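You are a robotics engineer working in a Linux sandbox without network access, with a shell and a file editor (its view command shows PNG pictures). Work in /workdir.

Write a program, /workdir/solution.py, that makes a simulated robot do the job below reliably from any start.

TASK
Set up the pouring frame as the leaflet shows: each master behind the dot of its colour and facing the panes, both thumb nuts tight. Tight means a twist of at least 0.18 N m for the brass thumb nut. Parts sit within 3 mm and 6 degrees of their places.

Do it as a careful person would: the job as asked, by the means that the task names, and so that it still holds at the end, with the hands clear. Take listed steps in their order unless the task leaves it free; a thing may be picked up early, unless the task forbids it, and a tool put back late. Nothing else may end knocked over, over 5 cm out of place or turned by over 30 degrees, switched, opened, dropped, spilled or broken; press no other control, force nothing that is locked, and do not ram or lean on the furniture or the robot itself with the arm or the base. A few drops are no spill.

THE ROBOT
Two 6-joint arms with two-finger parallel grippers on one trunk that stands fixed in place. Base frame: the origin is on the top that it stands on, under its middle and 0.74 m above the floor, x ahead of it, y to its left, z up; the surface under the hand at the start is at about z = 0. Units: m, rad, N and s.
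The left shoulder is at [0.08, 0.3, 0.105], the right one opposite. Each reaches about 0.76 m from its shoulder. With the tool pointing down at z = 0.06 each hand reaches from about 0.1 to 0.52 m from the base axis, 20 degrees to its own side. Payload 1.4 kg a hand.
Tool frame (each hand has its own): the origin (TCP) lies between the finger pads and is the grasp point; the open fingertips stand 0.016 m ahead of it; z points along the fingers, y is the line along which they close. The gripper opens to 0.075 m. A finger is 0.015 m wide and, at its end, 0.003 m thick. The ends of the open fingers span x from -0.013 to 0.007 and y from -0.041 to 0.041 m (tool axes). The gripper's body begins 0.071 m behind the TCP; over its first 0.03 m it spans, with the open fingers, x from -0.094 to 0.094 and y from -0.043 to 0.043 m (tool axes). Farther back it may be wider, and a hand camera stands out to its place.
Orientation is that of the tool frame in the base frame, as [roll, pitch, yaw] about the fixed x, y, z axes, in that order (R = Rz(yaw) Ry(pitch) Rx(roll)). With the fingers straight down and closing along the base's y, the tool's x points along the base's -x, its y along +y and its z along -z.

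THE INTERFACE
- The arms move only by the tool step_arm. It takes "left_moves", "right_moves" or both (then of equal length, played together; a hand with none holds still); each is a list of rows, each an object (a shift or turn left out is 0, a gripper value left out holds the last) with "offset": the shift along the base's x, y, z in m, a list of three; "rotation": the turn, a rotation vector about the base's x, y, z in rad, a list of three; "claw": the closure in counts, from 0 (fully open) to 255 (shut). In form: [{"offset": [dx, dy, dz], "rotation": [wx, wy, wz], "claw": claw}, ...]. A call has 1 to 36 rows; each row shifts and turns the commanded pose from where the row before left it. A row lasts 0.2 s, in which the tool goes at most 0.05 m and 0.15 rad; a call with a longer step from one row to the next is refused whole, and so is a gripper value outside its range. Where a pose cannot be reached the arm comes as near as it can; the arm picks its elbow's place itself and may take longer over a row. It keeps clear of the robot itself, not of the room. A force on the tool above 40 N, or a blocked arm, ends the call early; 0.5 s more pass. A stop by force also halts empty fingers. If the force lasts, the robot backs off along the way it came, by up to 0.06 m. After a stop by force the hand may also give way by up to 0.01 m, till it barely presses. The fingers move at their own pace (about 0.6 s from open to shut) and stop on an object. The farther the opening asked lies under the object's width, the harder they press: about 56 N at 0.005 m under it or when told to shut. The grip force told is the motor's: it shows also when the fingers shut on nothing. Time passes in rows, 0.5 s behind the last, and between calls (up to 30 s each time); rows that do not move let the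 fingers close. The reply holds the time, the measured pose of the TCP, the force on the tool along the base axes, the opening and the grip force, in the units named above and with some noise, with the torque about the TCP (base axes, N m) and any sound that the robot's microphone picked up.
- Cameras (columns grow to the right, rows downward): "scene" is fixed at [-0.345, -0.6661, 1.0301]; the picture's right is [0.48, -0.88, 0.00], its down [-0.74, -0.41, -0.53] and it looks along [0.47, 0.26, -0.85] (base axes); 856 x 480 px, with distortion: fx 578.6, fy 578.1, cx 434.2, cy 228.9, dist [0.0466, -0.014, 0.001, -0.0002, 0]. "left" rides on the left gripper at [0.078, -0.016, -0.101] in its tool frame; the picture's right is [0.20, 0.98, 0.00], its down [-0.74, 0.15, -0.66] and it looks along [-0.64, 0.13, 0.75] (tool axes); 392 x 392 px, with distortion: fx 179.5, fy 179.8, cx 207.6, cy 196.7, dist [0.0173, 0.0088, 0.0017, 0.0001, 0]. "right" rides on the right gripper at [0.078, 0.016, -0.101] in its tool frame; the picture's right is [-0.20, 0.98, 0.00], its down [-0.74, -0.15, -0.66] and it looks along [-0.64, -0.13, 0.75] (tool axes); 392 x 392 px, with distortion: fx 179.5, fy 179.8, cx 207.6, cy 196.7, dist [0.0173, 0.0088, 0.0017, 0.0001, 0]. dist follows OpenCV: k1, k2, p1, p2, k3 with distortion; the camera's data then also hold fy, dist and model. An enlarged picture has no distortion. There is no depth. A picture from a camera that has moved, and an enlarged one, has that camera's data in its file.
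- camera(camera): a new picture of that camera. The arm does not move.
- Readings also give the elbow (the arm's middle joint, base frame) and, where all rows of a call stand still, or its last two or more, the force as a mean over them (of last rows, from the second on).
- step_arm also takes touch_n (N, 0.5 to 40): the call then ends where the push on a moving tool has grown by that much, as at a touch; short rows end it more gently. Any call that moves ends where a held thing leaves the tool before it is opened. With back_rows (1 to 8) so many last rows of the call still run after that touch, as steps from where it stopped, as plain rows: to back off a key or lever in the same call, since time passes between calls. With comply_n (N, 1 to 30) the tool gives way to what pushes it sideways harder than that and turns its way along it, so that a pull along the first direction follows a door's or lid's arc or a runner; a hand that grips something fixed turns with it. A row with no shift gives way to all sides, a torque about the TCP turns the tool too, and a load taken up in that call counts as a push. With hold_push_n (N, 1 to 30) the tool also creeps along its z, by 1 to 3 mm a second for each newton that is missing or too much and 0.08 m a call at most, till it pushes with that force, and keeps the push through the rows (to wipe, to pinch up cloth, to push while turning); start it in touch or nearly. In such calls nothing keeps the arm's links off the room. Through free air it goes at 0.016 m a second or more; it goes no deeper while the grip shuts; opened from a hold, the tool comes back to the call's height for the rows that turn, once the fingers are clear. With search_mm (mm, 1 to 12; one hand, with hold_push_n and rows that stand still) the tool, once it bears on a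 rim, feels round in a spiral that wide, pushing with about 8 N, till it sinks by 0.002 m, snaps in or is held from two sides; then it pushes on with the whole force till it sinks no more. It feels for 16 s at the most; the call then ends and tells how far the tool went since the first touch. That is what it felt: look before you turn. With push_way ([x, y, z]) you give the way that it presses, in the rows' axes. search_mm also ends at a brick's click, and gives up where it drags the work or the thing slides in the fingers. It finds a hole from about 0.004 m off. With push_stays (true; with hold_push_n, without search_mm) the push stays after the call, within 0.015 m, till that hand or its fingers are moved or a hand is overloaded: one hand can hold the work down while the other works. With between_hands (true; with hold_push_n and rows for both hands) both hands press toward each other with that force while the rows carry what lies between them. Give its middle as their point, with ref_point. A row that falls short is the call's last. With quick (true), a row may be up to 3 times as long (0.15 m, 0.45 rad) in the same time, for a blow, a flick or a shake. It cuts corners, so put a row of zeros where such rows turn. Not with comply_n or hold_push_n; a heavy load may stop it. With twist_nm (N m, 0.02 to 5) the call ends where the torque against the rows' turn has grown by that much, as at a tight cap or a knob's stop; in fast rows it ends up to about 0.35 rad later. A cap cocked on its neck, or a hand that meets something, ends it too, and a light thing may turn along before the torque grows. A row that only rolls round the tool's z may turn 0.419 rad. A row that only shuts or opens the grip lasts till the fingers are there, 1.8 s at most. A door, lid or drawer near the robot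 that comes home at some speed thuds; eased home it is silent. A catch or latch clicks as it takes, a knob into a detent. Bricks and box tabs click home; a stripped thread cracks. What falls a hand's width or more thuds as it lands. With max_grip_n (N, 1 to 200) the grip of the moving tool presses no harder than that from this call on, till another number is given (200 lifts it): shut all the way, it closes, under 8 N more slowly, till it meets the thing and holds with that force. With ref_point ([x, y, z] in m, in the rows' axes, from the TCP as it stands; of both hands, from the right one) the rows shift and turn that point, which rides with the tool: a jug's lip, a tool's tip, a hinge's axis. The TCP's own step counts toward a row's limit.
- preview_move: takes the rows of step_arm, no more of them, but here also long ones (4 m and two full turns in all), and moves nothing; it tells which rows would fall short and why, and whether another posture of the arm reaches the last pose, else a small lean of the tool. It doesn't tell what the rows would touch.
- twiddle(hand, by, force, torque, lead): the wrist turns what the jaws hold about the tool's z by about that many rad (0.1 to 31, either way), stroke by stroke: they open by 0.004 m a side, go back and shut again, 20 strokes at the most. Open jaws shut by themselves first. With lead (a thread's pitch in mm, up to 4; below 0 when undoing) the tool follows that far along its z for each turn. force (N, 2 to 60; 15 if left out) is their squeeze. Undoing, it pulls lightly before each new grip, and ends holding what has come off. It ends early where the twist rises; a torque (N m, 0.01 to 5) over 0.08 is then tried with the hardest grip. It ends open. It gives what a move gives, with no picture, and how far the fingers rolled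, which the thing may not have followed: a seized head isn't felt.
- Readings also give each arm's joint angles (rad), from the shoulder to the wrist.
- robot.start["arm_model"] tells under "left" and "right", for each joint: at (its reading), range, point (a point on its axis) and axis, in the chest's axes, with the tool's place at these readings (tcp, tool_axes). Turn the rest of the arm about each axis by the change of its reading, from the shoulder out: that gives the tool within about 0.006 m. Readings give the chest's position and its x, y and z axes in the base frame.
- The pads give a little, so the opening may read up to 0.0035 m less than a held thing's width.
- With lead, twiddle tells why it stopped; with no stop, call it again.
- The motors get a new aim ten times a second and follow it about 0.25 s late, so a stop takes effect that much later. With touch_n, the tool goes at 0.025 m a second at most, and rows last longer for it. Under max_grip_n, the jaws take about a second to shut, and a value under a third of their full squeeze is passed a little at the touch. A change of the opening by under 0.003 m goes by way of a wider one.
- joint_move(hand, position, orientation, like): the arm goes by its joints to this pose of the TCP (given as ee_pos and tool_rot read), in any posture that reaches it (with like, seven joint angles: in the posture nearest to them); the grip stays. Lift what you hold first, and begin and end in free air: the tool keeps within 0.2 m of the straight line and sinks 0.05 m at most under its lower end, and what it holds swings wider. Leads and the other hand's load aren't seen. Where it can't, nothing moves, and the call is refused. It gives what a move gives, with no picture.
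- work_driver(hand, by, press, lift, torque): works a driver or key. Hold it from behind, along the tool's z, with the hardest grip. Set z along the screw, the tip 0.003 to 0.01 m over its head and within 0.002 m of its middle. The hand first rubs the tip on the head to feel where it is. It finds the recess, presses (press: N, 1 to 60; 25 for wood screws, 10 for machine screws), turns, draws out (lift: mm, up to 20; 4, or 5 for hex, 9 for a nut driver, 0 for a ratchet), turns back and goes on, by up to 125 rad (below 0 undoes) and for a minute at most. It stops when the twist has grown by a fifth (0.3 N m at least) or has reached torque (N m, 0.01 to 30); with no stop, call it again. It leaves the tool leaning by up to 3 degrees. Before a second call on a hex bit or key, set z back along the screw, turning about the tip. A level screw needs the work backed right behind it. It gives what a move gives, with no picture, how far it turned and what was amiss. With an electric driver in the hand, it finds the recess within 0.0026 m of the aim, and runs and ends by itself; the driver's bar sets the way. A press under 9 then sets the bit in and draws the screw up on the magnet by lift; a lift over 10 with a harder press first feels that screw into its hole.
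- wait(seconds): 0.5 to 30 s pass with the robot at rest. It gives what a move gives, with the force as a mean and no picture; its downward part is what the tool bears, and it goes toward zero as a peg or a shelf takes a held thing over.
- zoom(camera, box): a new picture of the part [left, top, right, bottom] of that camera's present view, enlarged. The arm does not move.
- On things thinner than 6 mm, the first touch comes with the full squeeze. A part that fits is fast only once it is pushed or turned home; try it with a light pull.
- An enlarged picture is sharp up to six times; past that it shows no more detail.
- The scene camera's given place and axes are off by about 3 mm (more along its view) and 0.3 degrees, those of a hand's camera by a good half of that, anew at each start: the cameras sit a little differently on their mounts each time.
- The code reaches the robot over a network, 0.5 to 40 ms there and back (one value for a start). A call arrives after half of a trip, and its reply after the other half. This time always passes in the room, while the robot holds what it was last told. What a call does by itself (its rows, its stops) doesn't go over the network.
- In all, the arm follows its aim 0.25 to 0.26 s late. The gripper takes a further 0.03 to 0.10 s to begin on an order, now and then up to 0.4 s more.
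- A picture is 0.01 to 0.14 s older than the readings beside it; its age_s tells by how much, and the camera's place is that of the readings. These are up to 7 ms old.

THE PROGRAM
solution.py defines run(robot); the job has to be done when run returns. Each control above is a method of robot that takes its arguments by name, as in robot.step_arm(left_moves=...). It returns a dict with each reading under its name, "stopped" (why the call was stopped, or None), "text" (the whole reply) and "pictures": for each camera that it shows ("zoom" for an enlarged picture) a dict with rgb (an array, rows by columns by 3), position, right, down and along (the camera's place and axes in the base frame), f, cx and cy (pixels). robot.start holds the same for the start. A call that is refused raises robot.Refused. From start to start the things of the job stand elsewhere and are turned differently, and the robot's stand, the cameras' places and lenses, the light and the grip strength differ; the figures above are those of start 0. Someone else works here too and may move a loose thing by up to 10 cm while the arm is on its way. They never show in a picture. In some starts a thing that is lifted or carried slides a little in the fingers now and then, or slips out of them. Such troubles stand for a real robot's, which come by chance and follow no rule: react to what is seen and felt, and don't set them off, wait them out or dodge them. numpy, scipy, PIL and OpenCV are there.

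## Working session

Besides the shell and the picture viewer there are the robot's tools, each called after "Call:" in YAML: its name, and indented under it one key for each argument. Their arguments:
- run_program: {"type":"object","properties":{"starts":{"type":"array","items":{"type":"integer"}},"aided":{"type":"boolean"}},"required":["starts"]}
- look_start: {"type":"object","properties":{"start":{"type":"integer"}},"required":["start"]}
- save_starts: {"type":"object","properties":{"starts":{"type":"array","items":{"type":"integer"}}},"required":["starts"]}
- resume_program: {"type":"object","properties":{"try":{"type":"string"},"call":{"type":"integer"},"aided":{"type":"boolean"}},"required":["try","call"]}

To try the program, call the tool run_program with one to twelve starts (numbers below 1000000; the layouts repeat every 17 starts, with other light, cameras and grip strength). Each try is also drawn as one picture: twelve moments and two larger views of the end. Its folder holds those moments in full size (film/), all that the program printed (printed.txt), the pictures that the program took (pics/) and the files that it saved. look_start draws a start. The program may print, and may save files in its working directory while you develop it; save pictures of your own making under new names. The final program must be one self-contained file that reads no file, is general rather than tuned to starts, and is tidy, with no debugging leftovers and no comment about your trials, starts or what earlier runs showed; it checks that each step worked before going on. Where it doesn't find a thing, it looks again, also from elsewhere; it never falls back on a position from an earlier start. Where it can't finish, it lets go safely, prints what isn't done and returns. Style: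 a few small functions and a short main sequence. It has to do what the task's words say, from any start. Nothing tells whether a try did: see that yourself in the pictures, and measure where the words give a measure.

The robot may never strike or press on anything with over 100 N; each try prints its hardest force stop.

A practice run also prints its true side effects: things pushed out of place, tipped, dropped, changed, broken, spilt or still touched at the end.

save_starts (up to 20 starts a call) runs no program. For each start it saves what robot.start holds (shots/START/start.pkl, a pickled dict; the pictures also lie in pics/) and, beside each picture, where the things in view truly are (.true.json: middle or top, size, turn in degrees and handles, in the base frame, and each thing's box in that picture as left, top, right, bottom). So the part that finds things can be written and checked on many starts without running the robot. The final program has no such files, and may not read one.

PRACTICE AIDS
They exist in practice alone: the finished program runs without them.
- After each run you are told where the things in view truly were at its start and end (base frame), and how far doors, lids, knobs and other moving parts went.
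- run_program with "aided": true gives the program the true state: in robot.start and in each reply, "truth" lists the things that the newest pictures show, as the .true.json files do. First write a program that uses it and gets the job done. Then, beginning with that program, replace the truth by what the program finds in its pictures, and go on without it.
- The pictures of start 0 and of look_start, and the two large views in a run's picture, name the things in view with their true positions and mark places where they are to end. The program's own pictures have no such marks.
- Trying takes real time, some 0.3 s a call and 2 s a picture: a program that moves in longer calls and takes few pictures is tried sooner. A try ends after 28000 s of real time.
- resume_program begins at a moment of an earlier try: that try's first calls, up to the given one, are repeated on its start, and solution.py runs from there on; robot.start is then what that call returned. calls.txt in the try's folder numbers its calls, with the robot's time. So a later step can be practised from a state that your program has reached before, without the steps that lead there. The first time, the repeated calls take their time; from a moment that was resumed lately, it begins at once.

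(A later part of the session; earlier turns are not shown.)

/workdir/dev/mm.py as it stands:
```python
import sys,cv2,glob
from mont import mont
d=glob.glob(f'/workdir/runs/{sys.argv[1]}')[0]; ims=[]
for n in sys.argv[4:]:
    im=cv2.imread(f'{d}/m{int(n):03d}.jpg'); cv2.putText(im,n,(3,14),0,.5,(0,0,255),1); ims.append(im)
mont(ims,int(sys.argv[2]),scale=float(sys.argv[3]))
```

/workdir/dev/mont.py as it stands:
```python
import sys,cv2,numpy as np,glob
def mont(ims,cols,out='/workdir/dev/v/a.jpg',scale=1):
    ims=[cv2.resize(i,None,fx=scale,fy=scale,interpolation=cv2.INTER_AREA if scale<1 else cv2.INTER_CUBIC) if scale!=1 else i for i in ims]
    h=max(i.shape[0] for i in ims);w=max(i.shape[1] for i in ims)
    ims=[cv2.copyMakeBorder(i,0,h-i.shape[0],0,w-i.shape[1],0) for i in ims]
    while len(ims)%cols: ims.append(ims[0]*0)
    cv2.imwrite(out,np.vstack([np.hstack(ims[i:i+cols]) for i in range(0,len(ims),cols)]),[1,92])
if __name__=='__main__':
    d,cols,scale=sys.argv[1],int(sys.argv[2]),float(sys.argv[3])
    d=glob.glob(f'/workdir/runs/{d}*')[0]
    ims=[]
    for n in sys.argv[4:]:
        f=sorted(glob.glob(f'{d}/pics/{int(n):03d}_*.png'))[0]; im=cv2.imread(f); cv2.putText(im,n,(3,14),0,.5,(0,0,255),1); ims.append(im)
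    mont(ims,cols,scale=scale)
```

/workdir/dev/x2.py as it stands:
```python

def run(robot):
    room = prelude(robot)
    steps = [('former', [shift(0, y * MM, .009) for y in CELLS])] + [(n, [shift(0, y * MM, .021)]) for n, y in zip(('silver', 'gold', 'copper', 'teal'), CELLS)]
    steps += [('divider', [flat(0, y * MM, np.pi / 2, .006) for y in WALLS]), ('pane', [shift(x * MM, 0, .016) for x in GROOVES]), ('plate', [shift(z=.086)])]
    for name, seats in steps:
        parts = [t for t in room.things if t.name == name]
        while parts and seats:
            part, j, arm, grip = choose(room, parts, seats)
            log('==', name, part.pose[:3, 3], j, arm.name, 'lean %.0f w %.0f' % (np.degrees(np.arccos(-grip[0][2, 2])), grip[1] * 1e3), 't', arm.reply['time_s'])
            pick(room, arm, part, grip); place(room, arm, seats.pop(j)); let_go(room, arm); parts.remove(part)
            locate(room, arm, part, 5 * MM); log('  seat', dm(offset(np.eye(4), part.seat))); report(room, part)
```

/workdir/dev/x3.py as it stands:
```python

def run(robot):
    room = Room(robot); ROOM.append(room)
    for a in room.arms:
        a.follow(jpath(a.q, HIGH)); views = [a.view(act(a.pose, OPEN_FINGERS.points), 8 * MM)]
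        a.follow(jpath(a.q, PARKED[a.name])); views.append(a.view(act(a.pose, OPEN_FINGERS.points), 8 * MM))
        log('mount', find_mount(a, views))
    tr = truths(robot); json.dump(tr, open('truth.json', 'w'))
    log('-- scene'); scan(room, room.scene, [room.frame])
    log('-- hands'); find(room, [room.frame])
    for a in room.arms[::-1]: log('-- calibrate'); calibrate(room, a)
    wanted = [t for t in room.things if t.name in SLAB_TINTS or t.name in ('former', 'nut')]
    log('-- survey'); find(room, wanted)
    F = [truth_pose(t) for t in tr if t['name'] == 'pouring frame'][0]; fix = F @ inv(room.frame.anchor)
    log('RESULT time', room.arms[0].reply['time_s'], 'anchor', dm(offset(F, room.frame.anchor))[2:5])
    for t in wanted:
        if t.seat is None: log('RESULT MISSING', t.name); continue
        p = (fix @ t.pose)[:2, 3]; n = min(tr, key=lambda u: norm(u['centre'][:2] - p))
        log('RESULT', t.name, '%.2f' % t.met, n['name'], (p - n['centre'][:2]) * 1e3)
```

Call:
run_program:
  starts: [0,1,3,5,7,12]
  aided: true

```text
start 0: the program ran to its end; ended at 298 s after 163 calls; force stops 0; side effects: none; picture: runs/012_start0/film.png
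truly, at the start (base frame, m): pouring frame middle [0.26, -0.265, 0.056], turned -87.0 degrees; brass sprue former middle [0.051, -0.441, 0.011], turned -60.0 degrees; silver signet master middle [0.263, -0.589, 0.026], turned -86.0 degrees; brass sprue former middle [0.106, -0.666, 0.011], turned 41.0 degrees; gold band master middle [0.257, -0.501, 0.025], turned -86.0 degrees; brass sprue former middle [0.422, -0.74, 0.011], turned -14.0 degrees; copper stone master middle [0.267, -0.633, 0.029], turned -86.0 degrees; brass sprue former middle [0.048, -0.511, 0.011], turned -15.0 degrees; teal heart master middle [0.26, -0.545, 0.025], turned -86.0 degrees; aluminium divider middle [0.273, -0.068, 0.044], turned 6.0 degrees; aluminium divider middle [0.328, -0.062, 0.044], turned 6.0 degrees; aluminium divider middle [0.382, -0.056, 0.044], turned 6.0 degrees; clear pane middle [0.355, -0.584, 0.04], turned -90.0 degrees; clear pane middle [0.397, -0.585, 0.04], turned -90.0 degrees; blue top plate middle [0.378, -0.325, 0.005], turned -98.0 degrees; brass thumb nut middle [0.216, -0.706, 0.008], turned -89.0 degrees
truly, at the end (base frame, m): pouring frame middle [0.26, -0.265, 0.056], turned -87.0 degrees; silver signet master middle [0.263, -0.589, 0.026], turned -86.0 degrees; brass sprue former middle [0.106, -0.666, 0.011], turned 41.0 degrees; gold band master middle [0.257, -0.501, 0.025], turned -86.0 degrees; brass sprue former middle [0.422, -0.74, 0.011], turned -14.0 degrees; copper stone master middle [0.267, -0.633, 0.029], turned -86.0 degrees; teal heart master middle [0.26, -0.545, 0.025], turned -86.0 degrees; clear pane middle [0.355, -0.584, 0.04], turned -90.0 degrees; clear pane middle [0.397, -0.585, 0.04], turned -90.0 degrees;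 blue top plate middle [0.378, -0.325, 0.005], turned -98.0 degrees; brass thumb nut middle [0.216, -0.706, 0.008], turned -89.0 degrees; brass thumb nut middle [0.265, -0.721, 0.008], turned -31.0 degrees; green signet pattern middle [0.212, 0.405, 0.026], turned 0.0 degrees; green signet pattern middle [0.212, 0.445, 0.026], turned 0.0 degrees; wax runner middle [0.229, 0.155, 0.009], turned -90.0 degrees; long wax trunk middle [0.342, 0.445, 0.029], turned -90.0 degrees

start 1: the program ran to its end; ended at 246 s after 148 calls; force stops 0; side effects: none; picture: runs/012_start1/film.png
truly, at the start (base frame, m): pouring frame middle [0.319, 0.085, 0.056], turned -94.0 degrees; brass sprue former middle [0.418, 0.068, 0.01], turned -24.0 degrees; silver signet master middle [0.315, -0.202, 0.026], turned -95.0 degrees; brass sprue former middle [0.352, -0.43, 0.011], turned 116.0 degrees; gold band master middle [0.323, -0.114, 0.025], turned -95.0 degrees; brass sprue former middle [0.491, -0.131, 0.011], turned 92.0 degrees; copper stone master middle [0.311, -0.245, 0.029], turned -95.0 degrees; brass sprue former middle [0.123, -0.191, 0.011], turned -151.0 degrees; teal heart master middle [0.319, -0.158, 0.025], turned -95.0 degrees; aluminium divider middle [0.295, 0.306, 0.044], turned -5.0 degrees; aluminium divider middle [0.349, 0.301, 0.044], turned -5.0 degrees; aluminium divider middle [0.404, 0.296, 0.044], turned -5.0 degrees; clear pane middle [0.385, -0.224, 0.04], turned -88.0 degrees; clear pane middle [0.427, -0.223, 0.04], turned -88.0 degrees; blue top plate middle [0.416, 0.037, 0.005], turned -93.0 degrees; brass thumb nut middle [0.278, -0.398, 0.008], turned -67.0 degrees
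truly, at the end (base frame, m): pouring frame middle [0.319, 0.085, 0.056], turned -94.0 degrees; brass sprue former middle [0.418, 0.068, 0.01], turned -24.0 degrees; silver signet master middle [0.315, -0.202, 0.026], turned -95.0 degrees; brass sprue former middle [0.352, -0.43, 0.011], turned 116.0 degrees; gold band master middle [0.323, -0.114, 0.025], turned -95.0 degrees; brass sprue former middle [0.491, -0.131, 0.011], turned 92.0 degrees; copper stone master middle [0.311, -0.245, 0.029], turned -95.0 degrees; brass sprue former middle [0.123, -0.191, 0.011], turned -151.0 degrees; teal heart master middle [0.319, -0.158, 0.025], turned -95.0 degrees; aluminium divider middle [0.295, 0.306, 0.044], turned -5.0 degrees; aluminium divider middle [0.349, 0.301, 0.044], turned -5.0 degrees; aluminium divider middle [0.404, 0.296, 0.044], turned -5.0 degrees; clear pane middle [0.385, -0.224, 0.04], turned -88.0 degrees; clear pane middle [0.427, -0.223, 0.04], turned -88.0 degrees; blue top plate middle [0.416, 0.037, 0.005], turned -93.0 degrees; brass thumb nut middle [0.278, -0.398, 0.008], turned -67.0 degrees

start 3: the program ran to its end; ended at 166 s after 98 calls; force stops 0; side effects: none; picture: runs/012_start3/film.png
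truly, at the start (base frame, m): pouring frame middle [0.331, 0.064, 0.056], turned -95.0 degrees; brass sprue former middle [0.323, -0.41, 0.011], turned 168.0 degrees; silver signet master middle [0.317, -0.232, 0.026], turned -90.0 degrees; brass sprue former middle [0.408, -0.428, 0.011], turned 30.0 degrees; gold band master middle [0.317, -0.144, 0.025], turned -90.0 degrees; brass sprue former middle [0.119, -0.136, 0.011], turned -43.0 degrees; copper stone master middle [0.317, -0.276, 0.029], turned -90.0 degrees; brass sprue former middle [0.531, -0.251, 0.011], turned 89.0 degrees; teal heart master middle [0.317, -0.188, 0.025], turned -90.0 degrees; aluminium divider middle [0.254, 0.296, 0.044], turned -18.0 degrees; aluminium divider middle [0.306, 0.279, 0.044], turned -18.0 degrees; aluminium divider middle [0.358, 0.262, 0.044], turned -18.0 degrees; clear pane middle [0.397, -0.213, 0.04], turned -87.0 degrees; clear pane middle [0.439, -0.21, 0.04], turned -87.0 degrees; blue top plate middle [0.432, 0.038, 0.005], turned -88.0 degrees; brass thumb nut middle [0.238, -0.367, 0.008], turned 64.0 degrees
truly, at the end (base frame, m): pouring frame middle [0.331, 0.064, 0.056], turned -95.0 degrees; brass sprue former middle [0.323, -0.41, 0.011], turned 168.0 degrees; silver signet master middle [0.317, -0.232, 0.026], turned -90.0 degrees; brass sprue former middle [0.408, -0.428, 0.011], turned 30.0 degrees; gold band master middle [0.317, -0.144, 0.025], turned -90.0 degrees; brass sprue former middle [0.119, -0.136, 0.011], turned -43.0 degrees; copper stone master middle [0.317, -0.276, 0.029], turned -90.0 degrees; brass sprue former middle [0.531, -0.251, 0.011], turned 89.0 degrees; teal heart master middle [0.317, -0.188, 0.025], turned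 -90.0 degrees; aluminium divider middle [0.254, 0.296, 0.044], turned -18.0 degrees; aluminium divider middle [0.306, 0.279, 0.044], turned -18.0 degrees; aluminium divider middle [0.358, 0.262, 0.044], turned -18.0 degrees; clear pane middle [0.397, -0.213, 0.04], turned -87.0 degrees; clear pane middle [0.439, -0.21, 0.04], turned -87.0 degrees; blue top plate middle [0.432, 0.038, 0.005], turned -88.0 degrees; brass thumb nut middle [0.238, -0.367, 0.008], turned 64.0 degrees

start 5: the program ran to its end; ended at 324 s after 197 calls; force stops 0; side effects: none; picture: runs/012_start5/film.png
truly, at the start (base frame, m): pouring frame middle [0.29, 0.046, 0.056], turned -88.0 degrees; brass sprue former middle [0.334, -0.313, 0.011], turned 119.0 degrees; silver signet master middle [0.3, -0.22, 0.026], turned -97.0 degrees; brass sprue former middle [0.174, 0.054, 0.011], turned -148.0 degrees; gold band master middle [0.311, -0.132, 0.025], turned -97.0 degrees; brass sprue former middle [0.489, -0.321, 0.011], turned 100.0 degrees; copper stone master middle [0.295, -0.263, 0.029], turned -97.0 degrees; brass sprue former middle [0.445, 0.014, 0.011], turned -34.0 degrees; teal heart master middle [0.306, -0.176, 0.025], turned -97.0 degrees; aluminium divider middle [0.305, 0.234, 0.044], turned -2.0 degrees; aluminium divider middle [0.36, 0.232, 0.044], turned -2.0 degrees; clear pane middle [0.454, -0.179, 0.04], turned -86.0 degrees; clear pane middle [0.496, -0.177, 0.04], turned -86.0 degrees; blue top plate middle [0.47, 0.238, 0.005], turned 84.0 degrees; brass thumb nut middle [0.155, -0.213, 0.008], turned 144.0 degrees; brass thumb nut middle [0.323, -0.39, 0.008], turned -90.0 degrees
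truly, at the end (base frame, m): pouring frame middle [0.29, 0.046, 0.056], turned -88.0 degrees; brass sprue former middle [0.334, -0.313, 0.011], turned 119.0 degrees; silver signet master middle [0.3, -0.22, 0.026], turned -97.0 degrees; gold band master middle [0.311, -0.132, 0.025], turned -97.0 degrees; brass sprue former middle [0.489, -0.321, 0.011], turned 100.0 degrees; copper stone master middle [0.295, -0.263, 0.029], turned -97.0 degrees; brass sprue former middle [0.445, 0.014, 0.011], turned -34.0 degrees; teal heart master middle [0.306, -0.176, 0.025], turned -97.0 degrees; aluminium divider middle [0.25, 0.236, 0.044], turned -2.0 degrees; aluminium divider middle [0.305, 0.234, 0.044], turned -2.0 degrees; aluminium divider middle [0.36, 0.232, 0.044], turned -2.0 degrees; clear pane middle [0.454, -0.179, 0.04], turned -86.0 degrees; clear pane middle [0.496, -0.177, 0.04], turned -86.0 degrees; blue top plate middle [0.47, 0.238, 0.005], turned 84.0 degrees; brass thumb nut middle [0.155, -0.213, 0.008], turned 144.0 degrees; brass thumb nut middle [0.323, -0.39, 0.008], turned -90.0 degrees

start 7: the program ran to its end; ended at 233 s after 129 calls; force stops 0; side effects: none; picture: runs/012_start7/film.png
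truly, at the start (base frame, m): pouring frame middle [0.322, 0.076, 0.056], turned -90.0 degrees; brass sprue former middle [0.494, 0.001, 0.011], turned -124.0 degrees; silver signet master middle [0.219, -0.197, 0.026], turned -97.0 degrees; brass sprue former middle [0.254, 0.11, 0.011], turned 16.0 degrees; gold band master middle [0.229, -0.11, 0.025], turned -97.0 degrees; brass sprue former middle [0.32, -0.383, 0.011], turned 94.0 degrees; copper stone master middle [0.213, -0.241, 0.029], turned -97.0 degrees; brass sprue former middle [0.54, -0.267, 0.011], turned 72.0 degrees; teal heart master middle [0.224, -0.154, 0.025], turned -97.0 degrees; aluminium divider middle [0.25, 0.308, 0.044], turned -6.0 degrees; aluminium divider middle [0.304, 0.303, 0.044], turned -6.0 degrees; aluminium divider middle [0.359, 0.297, 0.044], turned -6.0 degrees; clear pane middle [0.394, -0.189, 0.04], turned -98.0 degrees; clear pane middle [0.436, -0.196, 0.04], turned -98.0 degrees; blue top plate middle [0.427, 0.064, 0.005], turned -84.0 degrees; brass thumb nut middle [0.278, -0.323, 0.008], turned -16.0 degrees
truly, at the end (base frame, m): pouring frame middle [0.322, 0.076, 0.056], turned -90.0 degrees; brass sprue former middle [0.494, 0.001, 0.011], turned -124.0 degrees; silver signet master middle [0.219, -0.197, 0.026], turned -97.0 degrees; gold band master middle [0.229, -0.11, 0.025], turned -97.0 degrees; brass sprue former middle [0.32, -0.383, 0.011], turned 94.0 degrees; copper stone master middle [0.213, -0.241, 0.029], turned -97.0 degrees; brass sprue former middle [0.54, -0.267, 0.011], turned 72.0 degrees; teal heart master middle [0.224, -0.154, 0.025], turned -97.0 degrees; aluminium divider middle [0.25, 0.308, 0.044], turned -6.0 degrees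; aluminium divider middle [0.304, 0.303, 0.044], turned -6.0 degrees; aluminium divider middle [0.359, 0.297, 0.044], turned -6.0 degrees; clear pane middle [0.394, -0.189, 0.04], turned -98.0 degrees; clear pane middle [0.436, -0.196, 0.04], turned -98.0 degrees; blue top plate middle [0.427, 0.064, 0.005], turned -84.0 degrees; brass thumb nut middle [0.278, -0.323, 0.008], turned -16.0 degrees; brass thumb nut middle [0.216, -0.316, 0.008], turned -87.0 degrees

start 12: the program ran to its end; ended at 189 s after 105 calls; force stops 0; side effects: none; picture: runs/012_start12/film.png
truly, at the start (base frame, m): pouring frame middle [0.36, 0.134, 0.056], turned -89.0 degrees; brass sprue former middle [0.499, 0.138, 0.011], turned 51.0 degrees; silver signet master middle [0.316, -0.167, 0.026], turned -90.0 degrees; brass sprue former middle [0.262, 0.109, 0.011], turned 18.0 degrees; gold band master middle [0.316, -0.079, 0.025], turned -90.0 degrees; brass sprue former middle [0.284, 0.006, 0.011], turned 105.0 degrees; copper stone master middle [0.316, -0.211, 0.029], turned -90.0 degrees; brass sprue former middle [0.203, -0.073, 0.011], turned 42.0 degrees; teal heart master middle [0.316, -0.123, 0.025], turned -90.0 degrees; aluminium divider middle [0.165, 0.235, 0.044], turned -32.0 degrees; aluminium divider middle [0.212, 0.206, 0.044], turned -32.0 degrees; aluminium divider middle [0.258, 0.177, 0.044], turned -32.0 degrees; clear pane middle [0.402, -0.191, 0.04], turned -101.0 degrees; clear pane middle [0.443, -0.199, 0.04], turned -101.0 degrees; blue top plate middle [0.447, 0.12, 0.005], turned -90.0 degrees; brass thumb nut middle [0.139, -0.192, 0.008], turned -87.0 degrees
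truly, at the end (base frame, m): pouring frame middle [0.36, 0.134, 0.056], turned -89.0 degrees; brass sprue former middle [0.499, 0.138, 0.011], turned 51.0 degrees; silver signet master middle [0.316, -0.167, 0.026], turned -90.0 degrees; gold band master middle [0.316, -0.079, 0.025], turned -90.0 degrees; brass sprue former middle [0.284, 0.006, 0.011], turned 105.0 degrees; copper stone master middle [0.316, -0.211, 0.029], turned -90.0 degrees; brass sprue former middle [0.203, -0.073, 0.011], turned 42.0 degrees; teal heart master middle [0.316, -0.123, 0.025], turned -90.0 degrees; clear pane middle [0.402, -0.191, 0.04], turned -101.0 degrees; clear pane middle [0.443, -0.199, 0.04], turned -101.0 degrees; blue top plate middle [0.447, 0.12, 0.005], turned -90.0 degrees; brass thumb nut middle [0.139, -0.192, 0.008], turned -87.0 degrees; brass thumb nut middle [0.303, -0.319, 0.008], turned -93.0 degrees; pane board middle [0.422, -0.195, 0.008], turned -101.0 degrees; master board middle [0.292, -0.145, 0.007], turned -90.0 degrees; knurled gland nut middle [0.338, -0.519, 0.042], turned -90.0 degrees
```

```bash
cd /workdir
for s in 0 1 3 5 7 12; do echo "== $s"; grep RESULT runs/012_start$s/log.txt | sed 's/RESULT //; s/brass //; s/  */ /g' | tr '\n' ';'; echo; grep "#" runs/012_start$s/log.txt | awk '{if($5>0.45) printf "%s:%s:%s ", $1,substr($3,1,3),$5}' | cut -c1-900; echo; done
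```

```text
== 0
time 296.8 anchor [-2.3 -2.11 43.83];frame 0.83 pouring frame [-2.93 0.5 ];master board 0.95 silver signet master [-21.74 18.8 ];divider board 0.85 aluminium divider [-1.45 -1.73];pane board 0.68 clear pane [-18.07 -0.09];former 0.98 sprue former [ 4.03 -3.83];former 0.99 sprue former [ 3.08 -2.06];former 0.89 sprue former [ 3.13 -3.03];former 1.00 sprue former [ 3.97 -1.94];plate 0.90 blue top plate [-0.45 -1.38];nut 0.90 thumb nut [ 53.66 -17.35];nut 0.79 thumb nut [ 4.67 -1.89];
#1:FRA:0.83 #2:FRA:0.70 #4:FRA:0.55 #5:FRA:0.53 #6:FRA:0.93 #7:FRA:0.86 #8:FRA:0.81 #9:FRA:0.47 #11:FRA:0.56 #13:FRA:0.51 #14:FRA:0.55 #16:FRA:0.46 #24:DIV:0.85 #29:PLA:0.66 #30:PLA:0.50 #33:PAN:0.55 #35:PLA:0.90 #58:NUT:0.46 #65:PAN:0.68 #78:FOR:0.98 #93:NUT:0.71 #100:FOR:0.99 #104:MAS:0.95 #105:MAS:0.79 #115:FOR:0.52 #130:NUT:0.79 #131:FOR:1.00 #134:NUT:0.90 #139:FOR:0.89 

== 1
time 245.6 anchor [-3.68 7.96 0.03];frame 0.78 pouring frame [0.01 1.17];master board 0.93 teal heart master [-24.48 -19.63];divider board 0.78 aluminium divider [-3.42 1.59];pane board 0.65 clear pane [-17.42 0.44];former 0.94 sprue former [2.97 1.93];former 0.81 sprue former [ 121.24 -395.14];former 0.91 sprue former [ 4.16 -1.09];former 0.94 sprue former [ 1.65 -1.23];plate 0.99 blue top plate [-0.29 1.83];nut 0.94 thumb nut [-36.79 87.3 ];nut 0.96 thumb nut [3.51 0.47];
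#5:FRA:0.55 #6:FRA:0.54 #11:FRA:0.78 #12:FRA:0.68 #13:FRA:0.65 #14:FRA:0.58 #15:FRA:0.60 #16:FRA:0.54 #17:FRA:0.95 #18:FRA:0.92 #19:FRA:0.91 #20:FRA:0.88 #21:FRA:0.93 #22:FRA:0.95 #23:FRA:0.89 #24:FRA:0.91 #25:FRA:0.87 #26:FRA:0.93 #27:MAS:0.93 #28:MAS:0.80 #37:PLA:0.99 #44:FOR:0.94 #46:FOR:0.73 #49:NUT:0.94 #51:NUT:0.96 #52:FOR:0.91 #60:FOR:0.46 #66:DIV:0.54 #67:DIV:0.62 #68:DIV:0.60 #69:PAN:0.65 #70:PAN:0.47 #76:FOR:0.67 #77:NUT:0.68 #78:FOR:0.94 #83:DIV:0.57 #86:FOR:0.47 #90:FOR:0.63 #112:FOR:0.54 #115:NUT:0.52 #118:FOR:0.81 #120:DIV:0.54 #126:DIV:0.78 

== 3
time 128.1 anchor [ 0.21 -0.77 1.52];frame 0.97 pouring frame [-0.04 0.11];master board 0.90 silver signet master [-26.63 20.22];divider board 0.79 aluminium divider [-3.76 2.19];pane board 0.82 clear pane [14.16 0.15];former 1.00 sprue former [-7.75 -2. ];former 0.94 sprue former [-1.61 -2.15];former 0.98 sprue former [-2.32 1.93];former 0.99 sprue former [-8.17 -1.65];plate 1.00 blue top plate [-2.09 -0.63];nut 0.97 thumb nut [47.69 6.97];nut 0.98 thumb nut [-1.67 -0.08];
#1:FRA:0.97 #2:FRA:0.90 #3:FRA:0.55 #4:FRA:0.49 #5:FRA:0.51 #6:FRA:0.47 #7:FRA:0.66 #8:FRA:0.90 #9:FRA:0.91 #10:FRA:0.91 #11:FRA:0.81 #12:FRA:0.96 #13:FRA:0.95 #14:FRA:0.90 #15:FRA:0.88 #16:FRA:0.97 #17:MAS:0.90 #18:MAS:0.79 #25:PLA:1.00 #26:FOR:0.48 #36:FOR:0.57 #41:NUT:0.97 #43:NUT:0.98 #44:FOR:0.94 #51:DIV:0.79 #57:FOR:0.98 #65:FOR:0.46 #73:PAN:0.82 #80:FOR:0.99 #82:FOR:1.00 

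== 5
time 322.5 anchor [ 0.28 8.19 -2.85];frame 0.97 pouring frame [-0.87 0.1 ];master board 0.93 silver signet master [-22.89 24.39];divider board 0.80 aluminium divider [0.81 0.49];pane board 0.90 clear pane [19.32 0.09];former 0.75 sprue former [ 0.07 -0.57];former 1.00 sprue former [-1.51 -0.5 ];former 0.94 sprue former [-6.26 -2.05];former 1.00 sprue former [-6.52 -0.65];plate 0.78 blue top plate [-1.14 -7.13];nut 0.97 thumb nut [-2.76 -1.15];nut 0.83 thumb nut [ 192.78 -297.1 ];
#13:FRA:0.97 #14:FRA:0.91 #15:FRA:0.53 #16:FRA:0.48 #17:FRA:0.56 #18:FRA:0.49 #19:FRA:0.95 #20:FRA:0.90 #21:FRA:0.92 #22:FRA:0.85 #23:FRA:0.91 #24:FRA:0.94 #25:FRA:0.96 #26:FRA:0.95 #27:FRA:0.88 #28:FRA:0.92 #29:MAS:0.93 #30:MAS:0.81 #33:MAS:0.68 #34:MAS:0.69 #35:DIV:0.49 #38:PAN:0.90 #39:PLA:0.51 #40:PLA:0.78 #41:FOR:0.75 #43:FOR:1.00 #49:FOR:0.60 #52:NUT:0.97 #59:FOR:0.48 #69:FOR:0.50 #70:NUT:0.49 #77:FOR:0.53 #85:DIV:0.47 #86:DIV:0.49 #87:FOR:0.70 #89:FOR:0.56 #97:FOR:0.94 #99:FOR:1.00 #105:DIV:0.57 #106:DIV:0.52 #123:FOR:0.56 #141:NUT:0.46 #172:DIV:0.50 #177:FOR:0.62 #191:FOR:0.53 #192:NUT:0.83 #193:DIV:0.70 #194:DIV:0.80 

== 7
time 230.6 anchor [-0.5 9.56 -9.76];frame 0.91 pouring frame [-0.01 0.02];master board 0.86 teal heart master [-25.65 -18.75];divider board 0.81 aluminium divider [-0.44 -1.75];pane board 0.99 clear pane [-20.49 5.44];former 1.00 sprue former [-0.86 2.97];former 0.96 sprue former [0.64 0.46];former 1.00 sprue former [ 0.89 -0.5 ];former 0.97 sprue former [ 1.37 -0.05];plate 0.99 blue top plate [-1.53 1.91];nut 0.91 thumb nut [-61.29 5.18];nut 0.87 thumb nut [ 2.17 -0.17];
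#3:FRA:0.91 #4:FRA:0.85 #5:FRA:0.95 #6:FRA:0.91 #7:FRA:0.93 #8:FRA:0.91 #9:FRA:0.84 #10:FRA:0.93 #11:FRA:0.94 #12:FRA:0.95 #13:FRA:0.87 #14:FRA:0.97 #15:MAS:0.49 #16:MAS:0.51 #21:DIV:0.68 #22:DIV:0.70 #24:PAN:0.99 #27:PLA:0.99 #38:FOR:1.00 #44:MAS:0.56 #45:MAS:0.52 #50:FOR:0.96 #64:FOR:0.46 #66:FOR:0.55 #74:DIV:0.53 #79:FOR:1.00 #81:FOR:0.97 #84:NUT:0.91 #85:MAS:0.86 #86:MAS:0.76 #91:DIV:0.51 #92:DIV:0.52 #93:FOR:0.55 #96:NUT:0.87 #99:DIV:0.47 #103:DIV:0.81 

== 12
time 136.4 anchor [-0.28 10.22 6.4 ];frame 0.84 pouring frame [-0.3 0.82];master board 0.94 silver signet master [-22.02 21.28];divider board 0.90 aluminium divider [-1.13 0.83];pane board 0.99 clear pane [-18.17 4.36];former 0.90 sprue former [0.5 1.74];former 1.00 sprue former [0.31 0.46];former 0.97 sprue former [ 1.26 -0.79];former 0.92 sprue former [-0.48 0.33];plate 1.00 blue top plate [0.02 0.98];nut 0.94 copper stone master [ -9.25 -109.07];nut 0.97 thumb nut [ 0.73 -1.71];
#1:FRA:0.84 #2:FRA:0.78 #7:FRA:0.96 #8:FRA:0.90 #9:FRA:0.88 #10:FRA:0.93 #11:FRA:0.90 #12:FRA:0.93 #13:FRA:0.92 #14:FRA:0.81 #15:FRA:0.87 #16:FRA:0.85 #17:MAS:0.94 #18:MAS:0.84 #19:MAS:0.67 #20:MAS:0.67 #23:DIV:0.71 #24:DIV:0.71 #25:PAN:0.99 #26:PLA:1.00 #33:FOR:0.47 #36:NUT:0.94 #37:FOR:0.90 #39:FOR:1.00 #41:FOR:0.97 #43:FOR:0.92 #45:DIV:0.90 #48:FOR:0.57 #64:FOR:0.55 #91:NUT:0.97 
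```

```bash
cd /workdir; cat > dev/mm.py <<'E'
import sys,cv2,glob
from mont import mont
ims=[]
for n in sys.argv[3:]:
    if '_' in n: d=glob.glob(f'/workdir/runs/{n}')[0]; continue
    im=cv2.imread(f'{d}/m{int(n):03d}.jpg'); im=cv2.resize(im,None,fx=392/im.shape[0],fy=392/im.shape[0]); c=(im.shape[1]-392)//2; im=im[:,c:c+392].copy(); cv2.putText(im,d.split('start')[1]+':'+n,(3,14),0,.5,(0,0,255),1); ims.append(im)
mont(ims,int(sys.argv[1]),scale=float(sys.argv[2]))
E
python3 dev/mm.py 5 .9 012_start0 65 93 130 9 012_start1 69 118 46 76 77 126 11 012_start5 41 192 87 40
```

```text
(no output)
```

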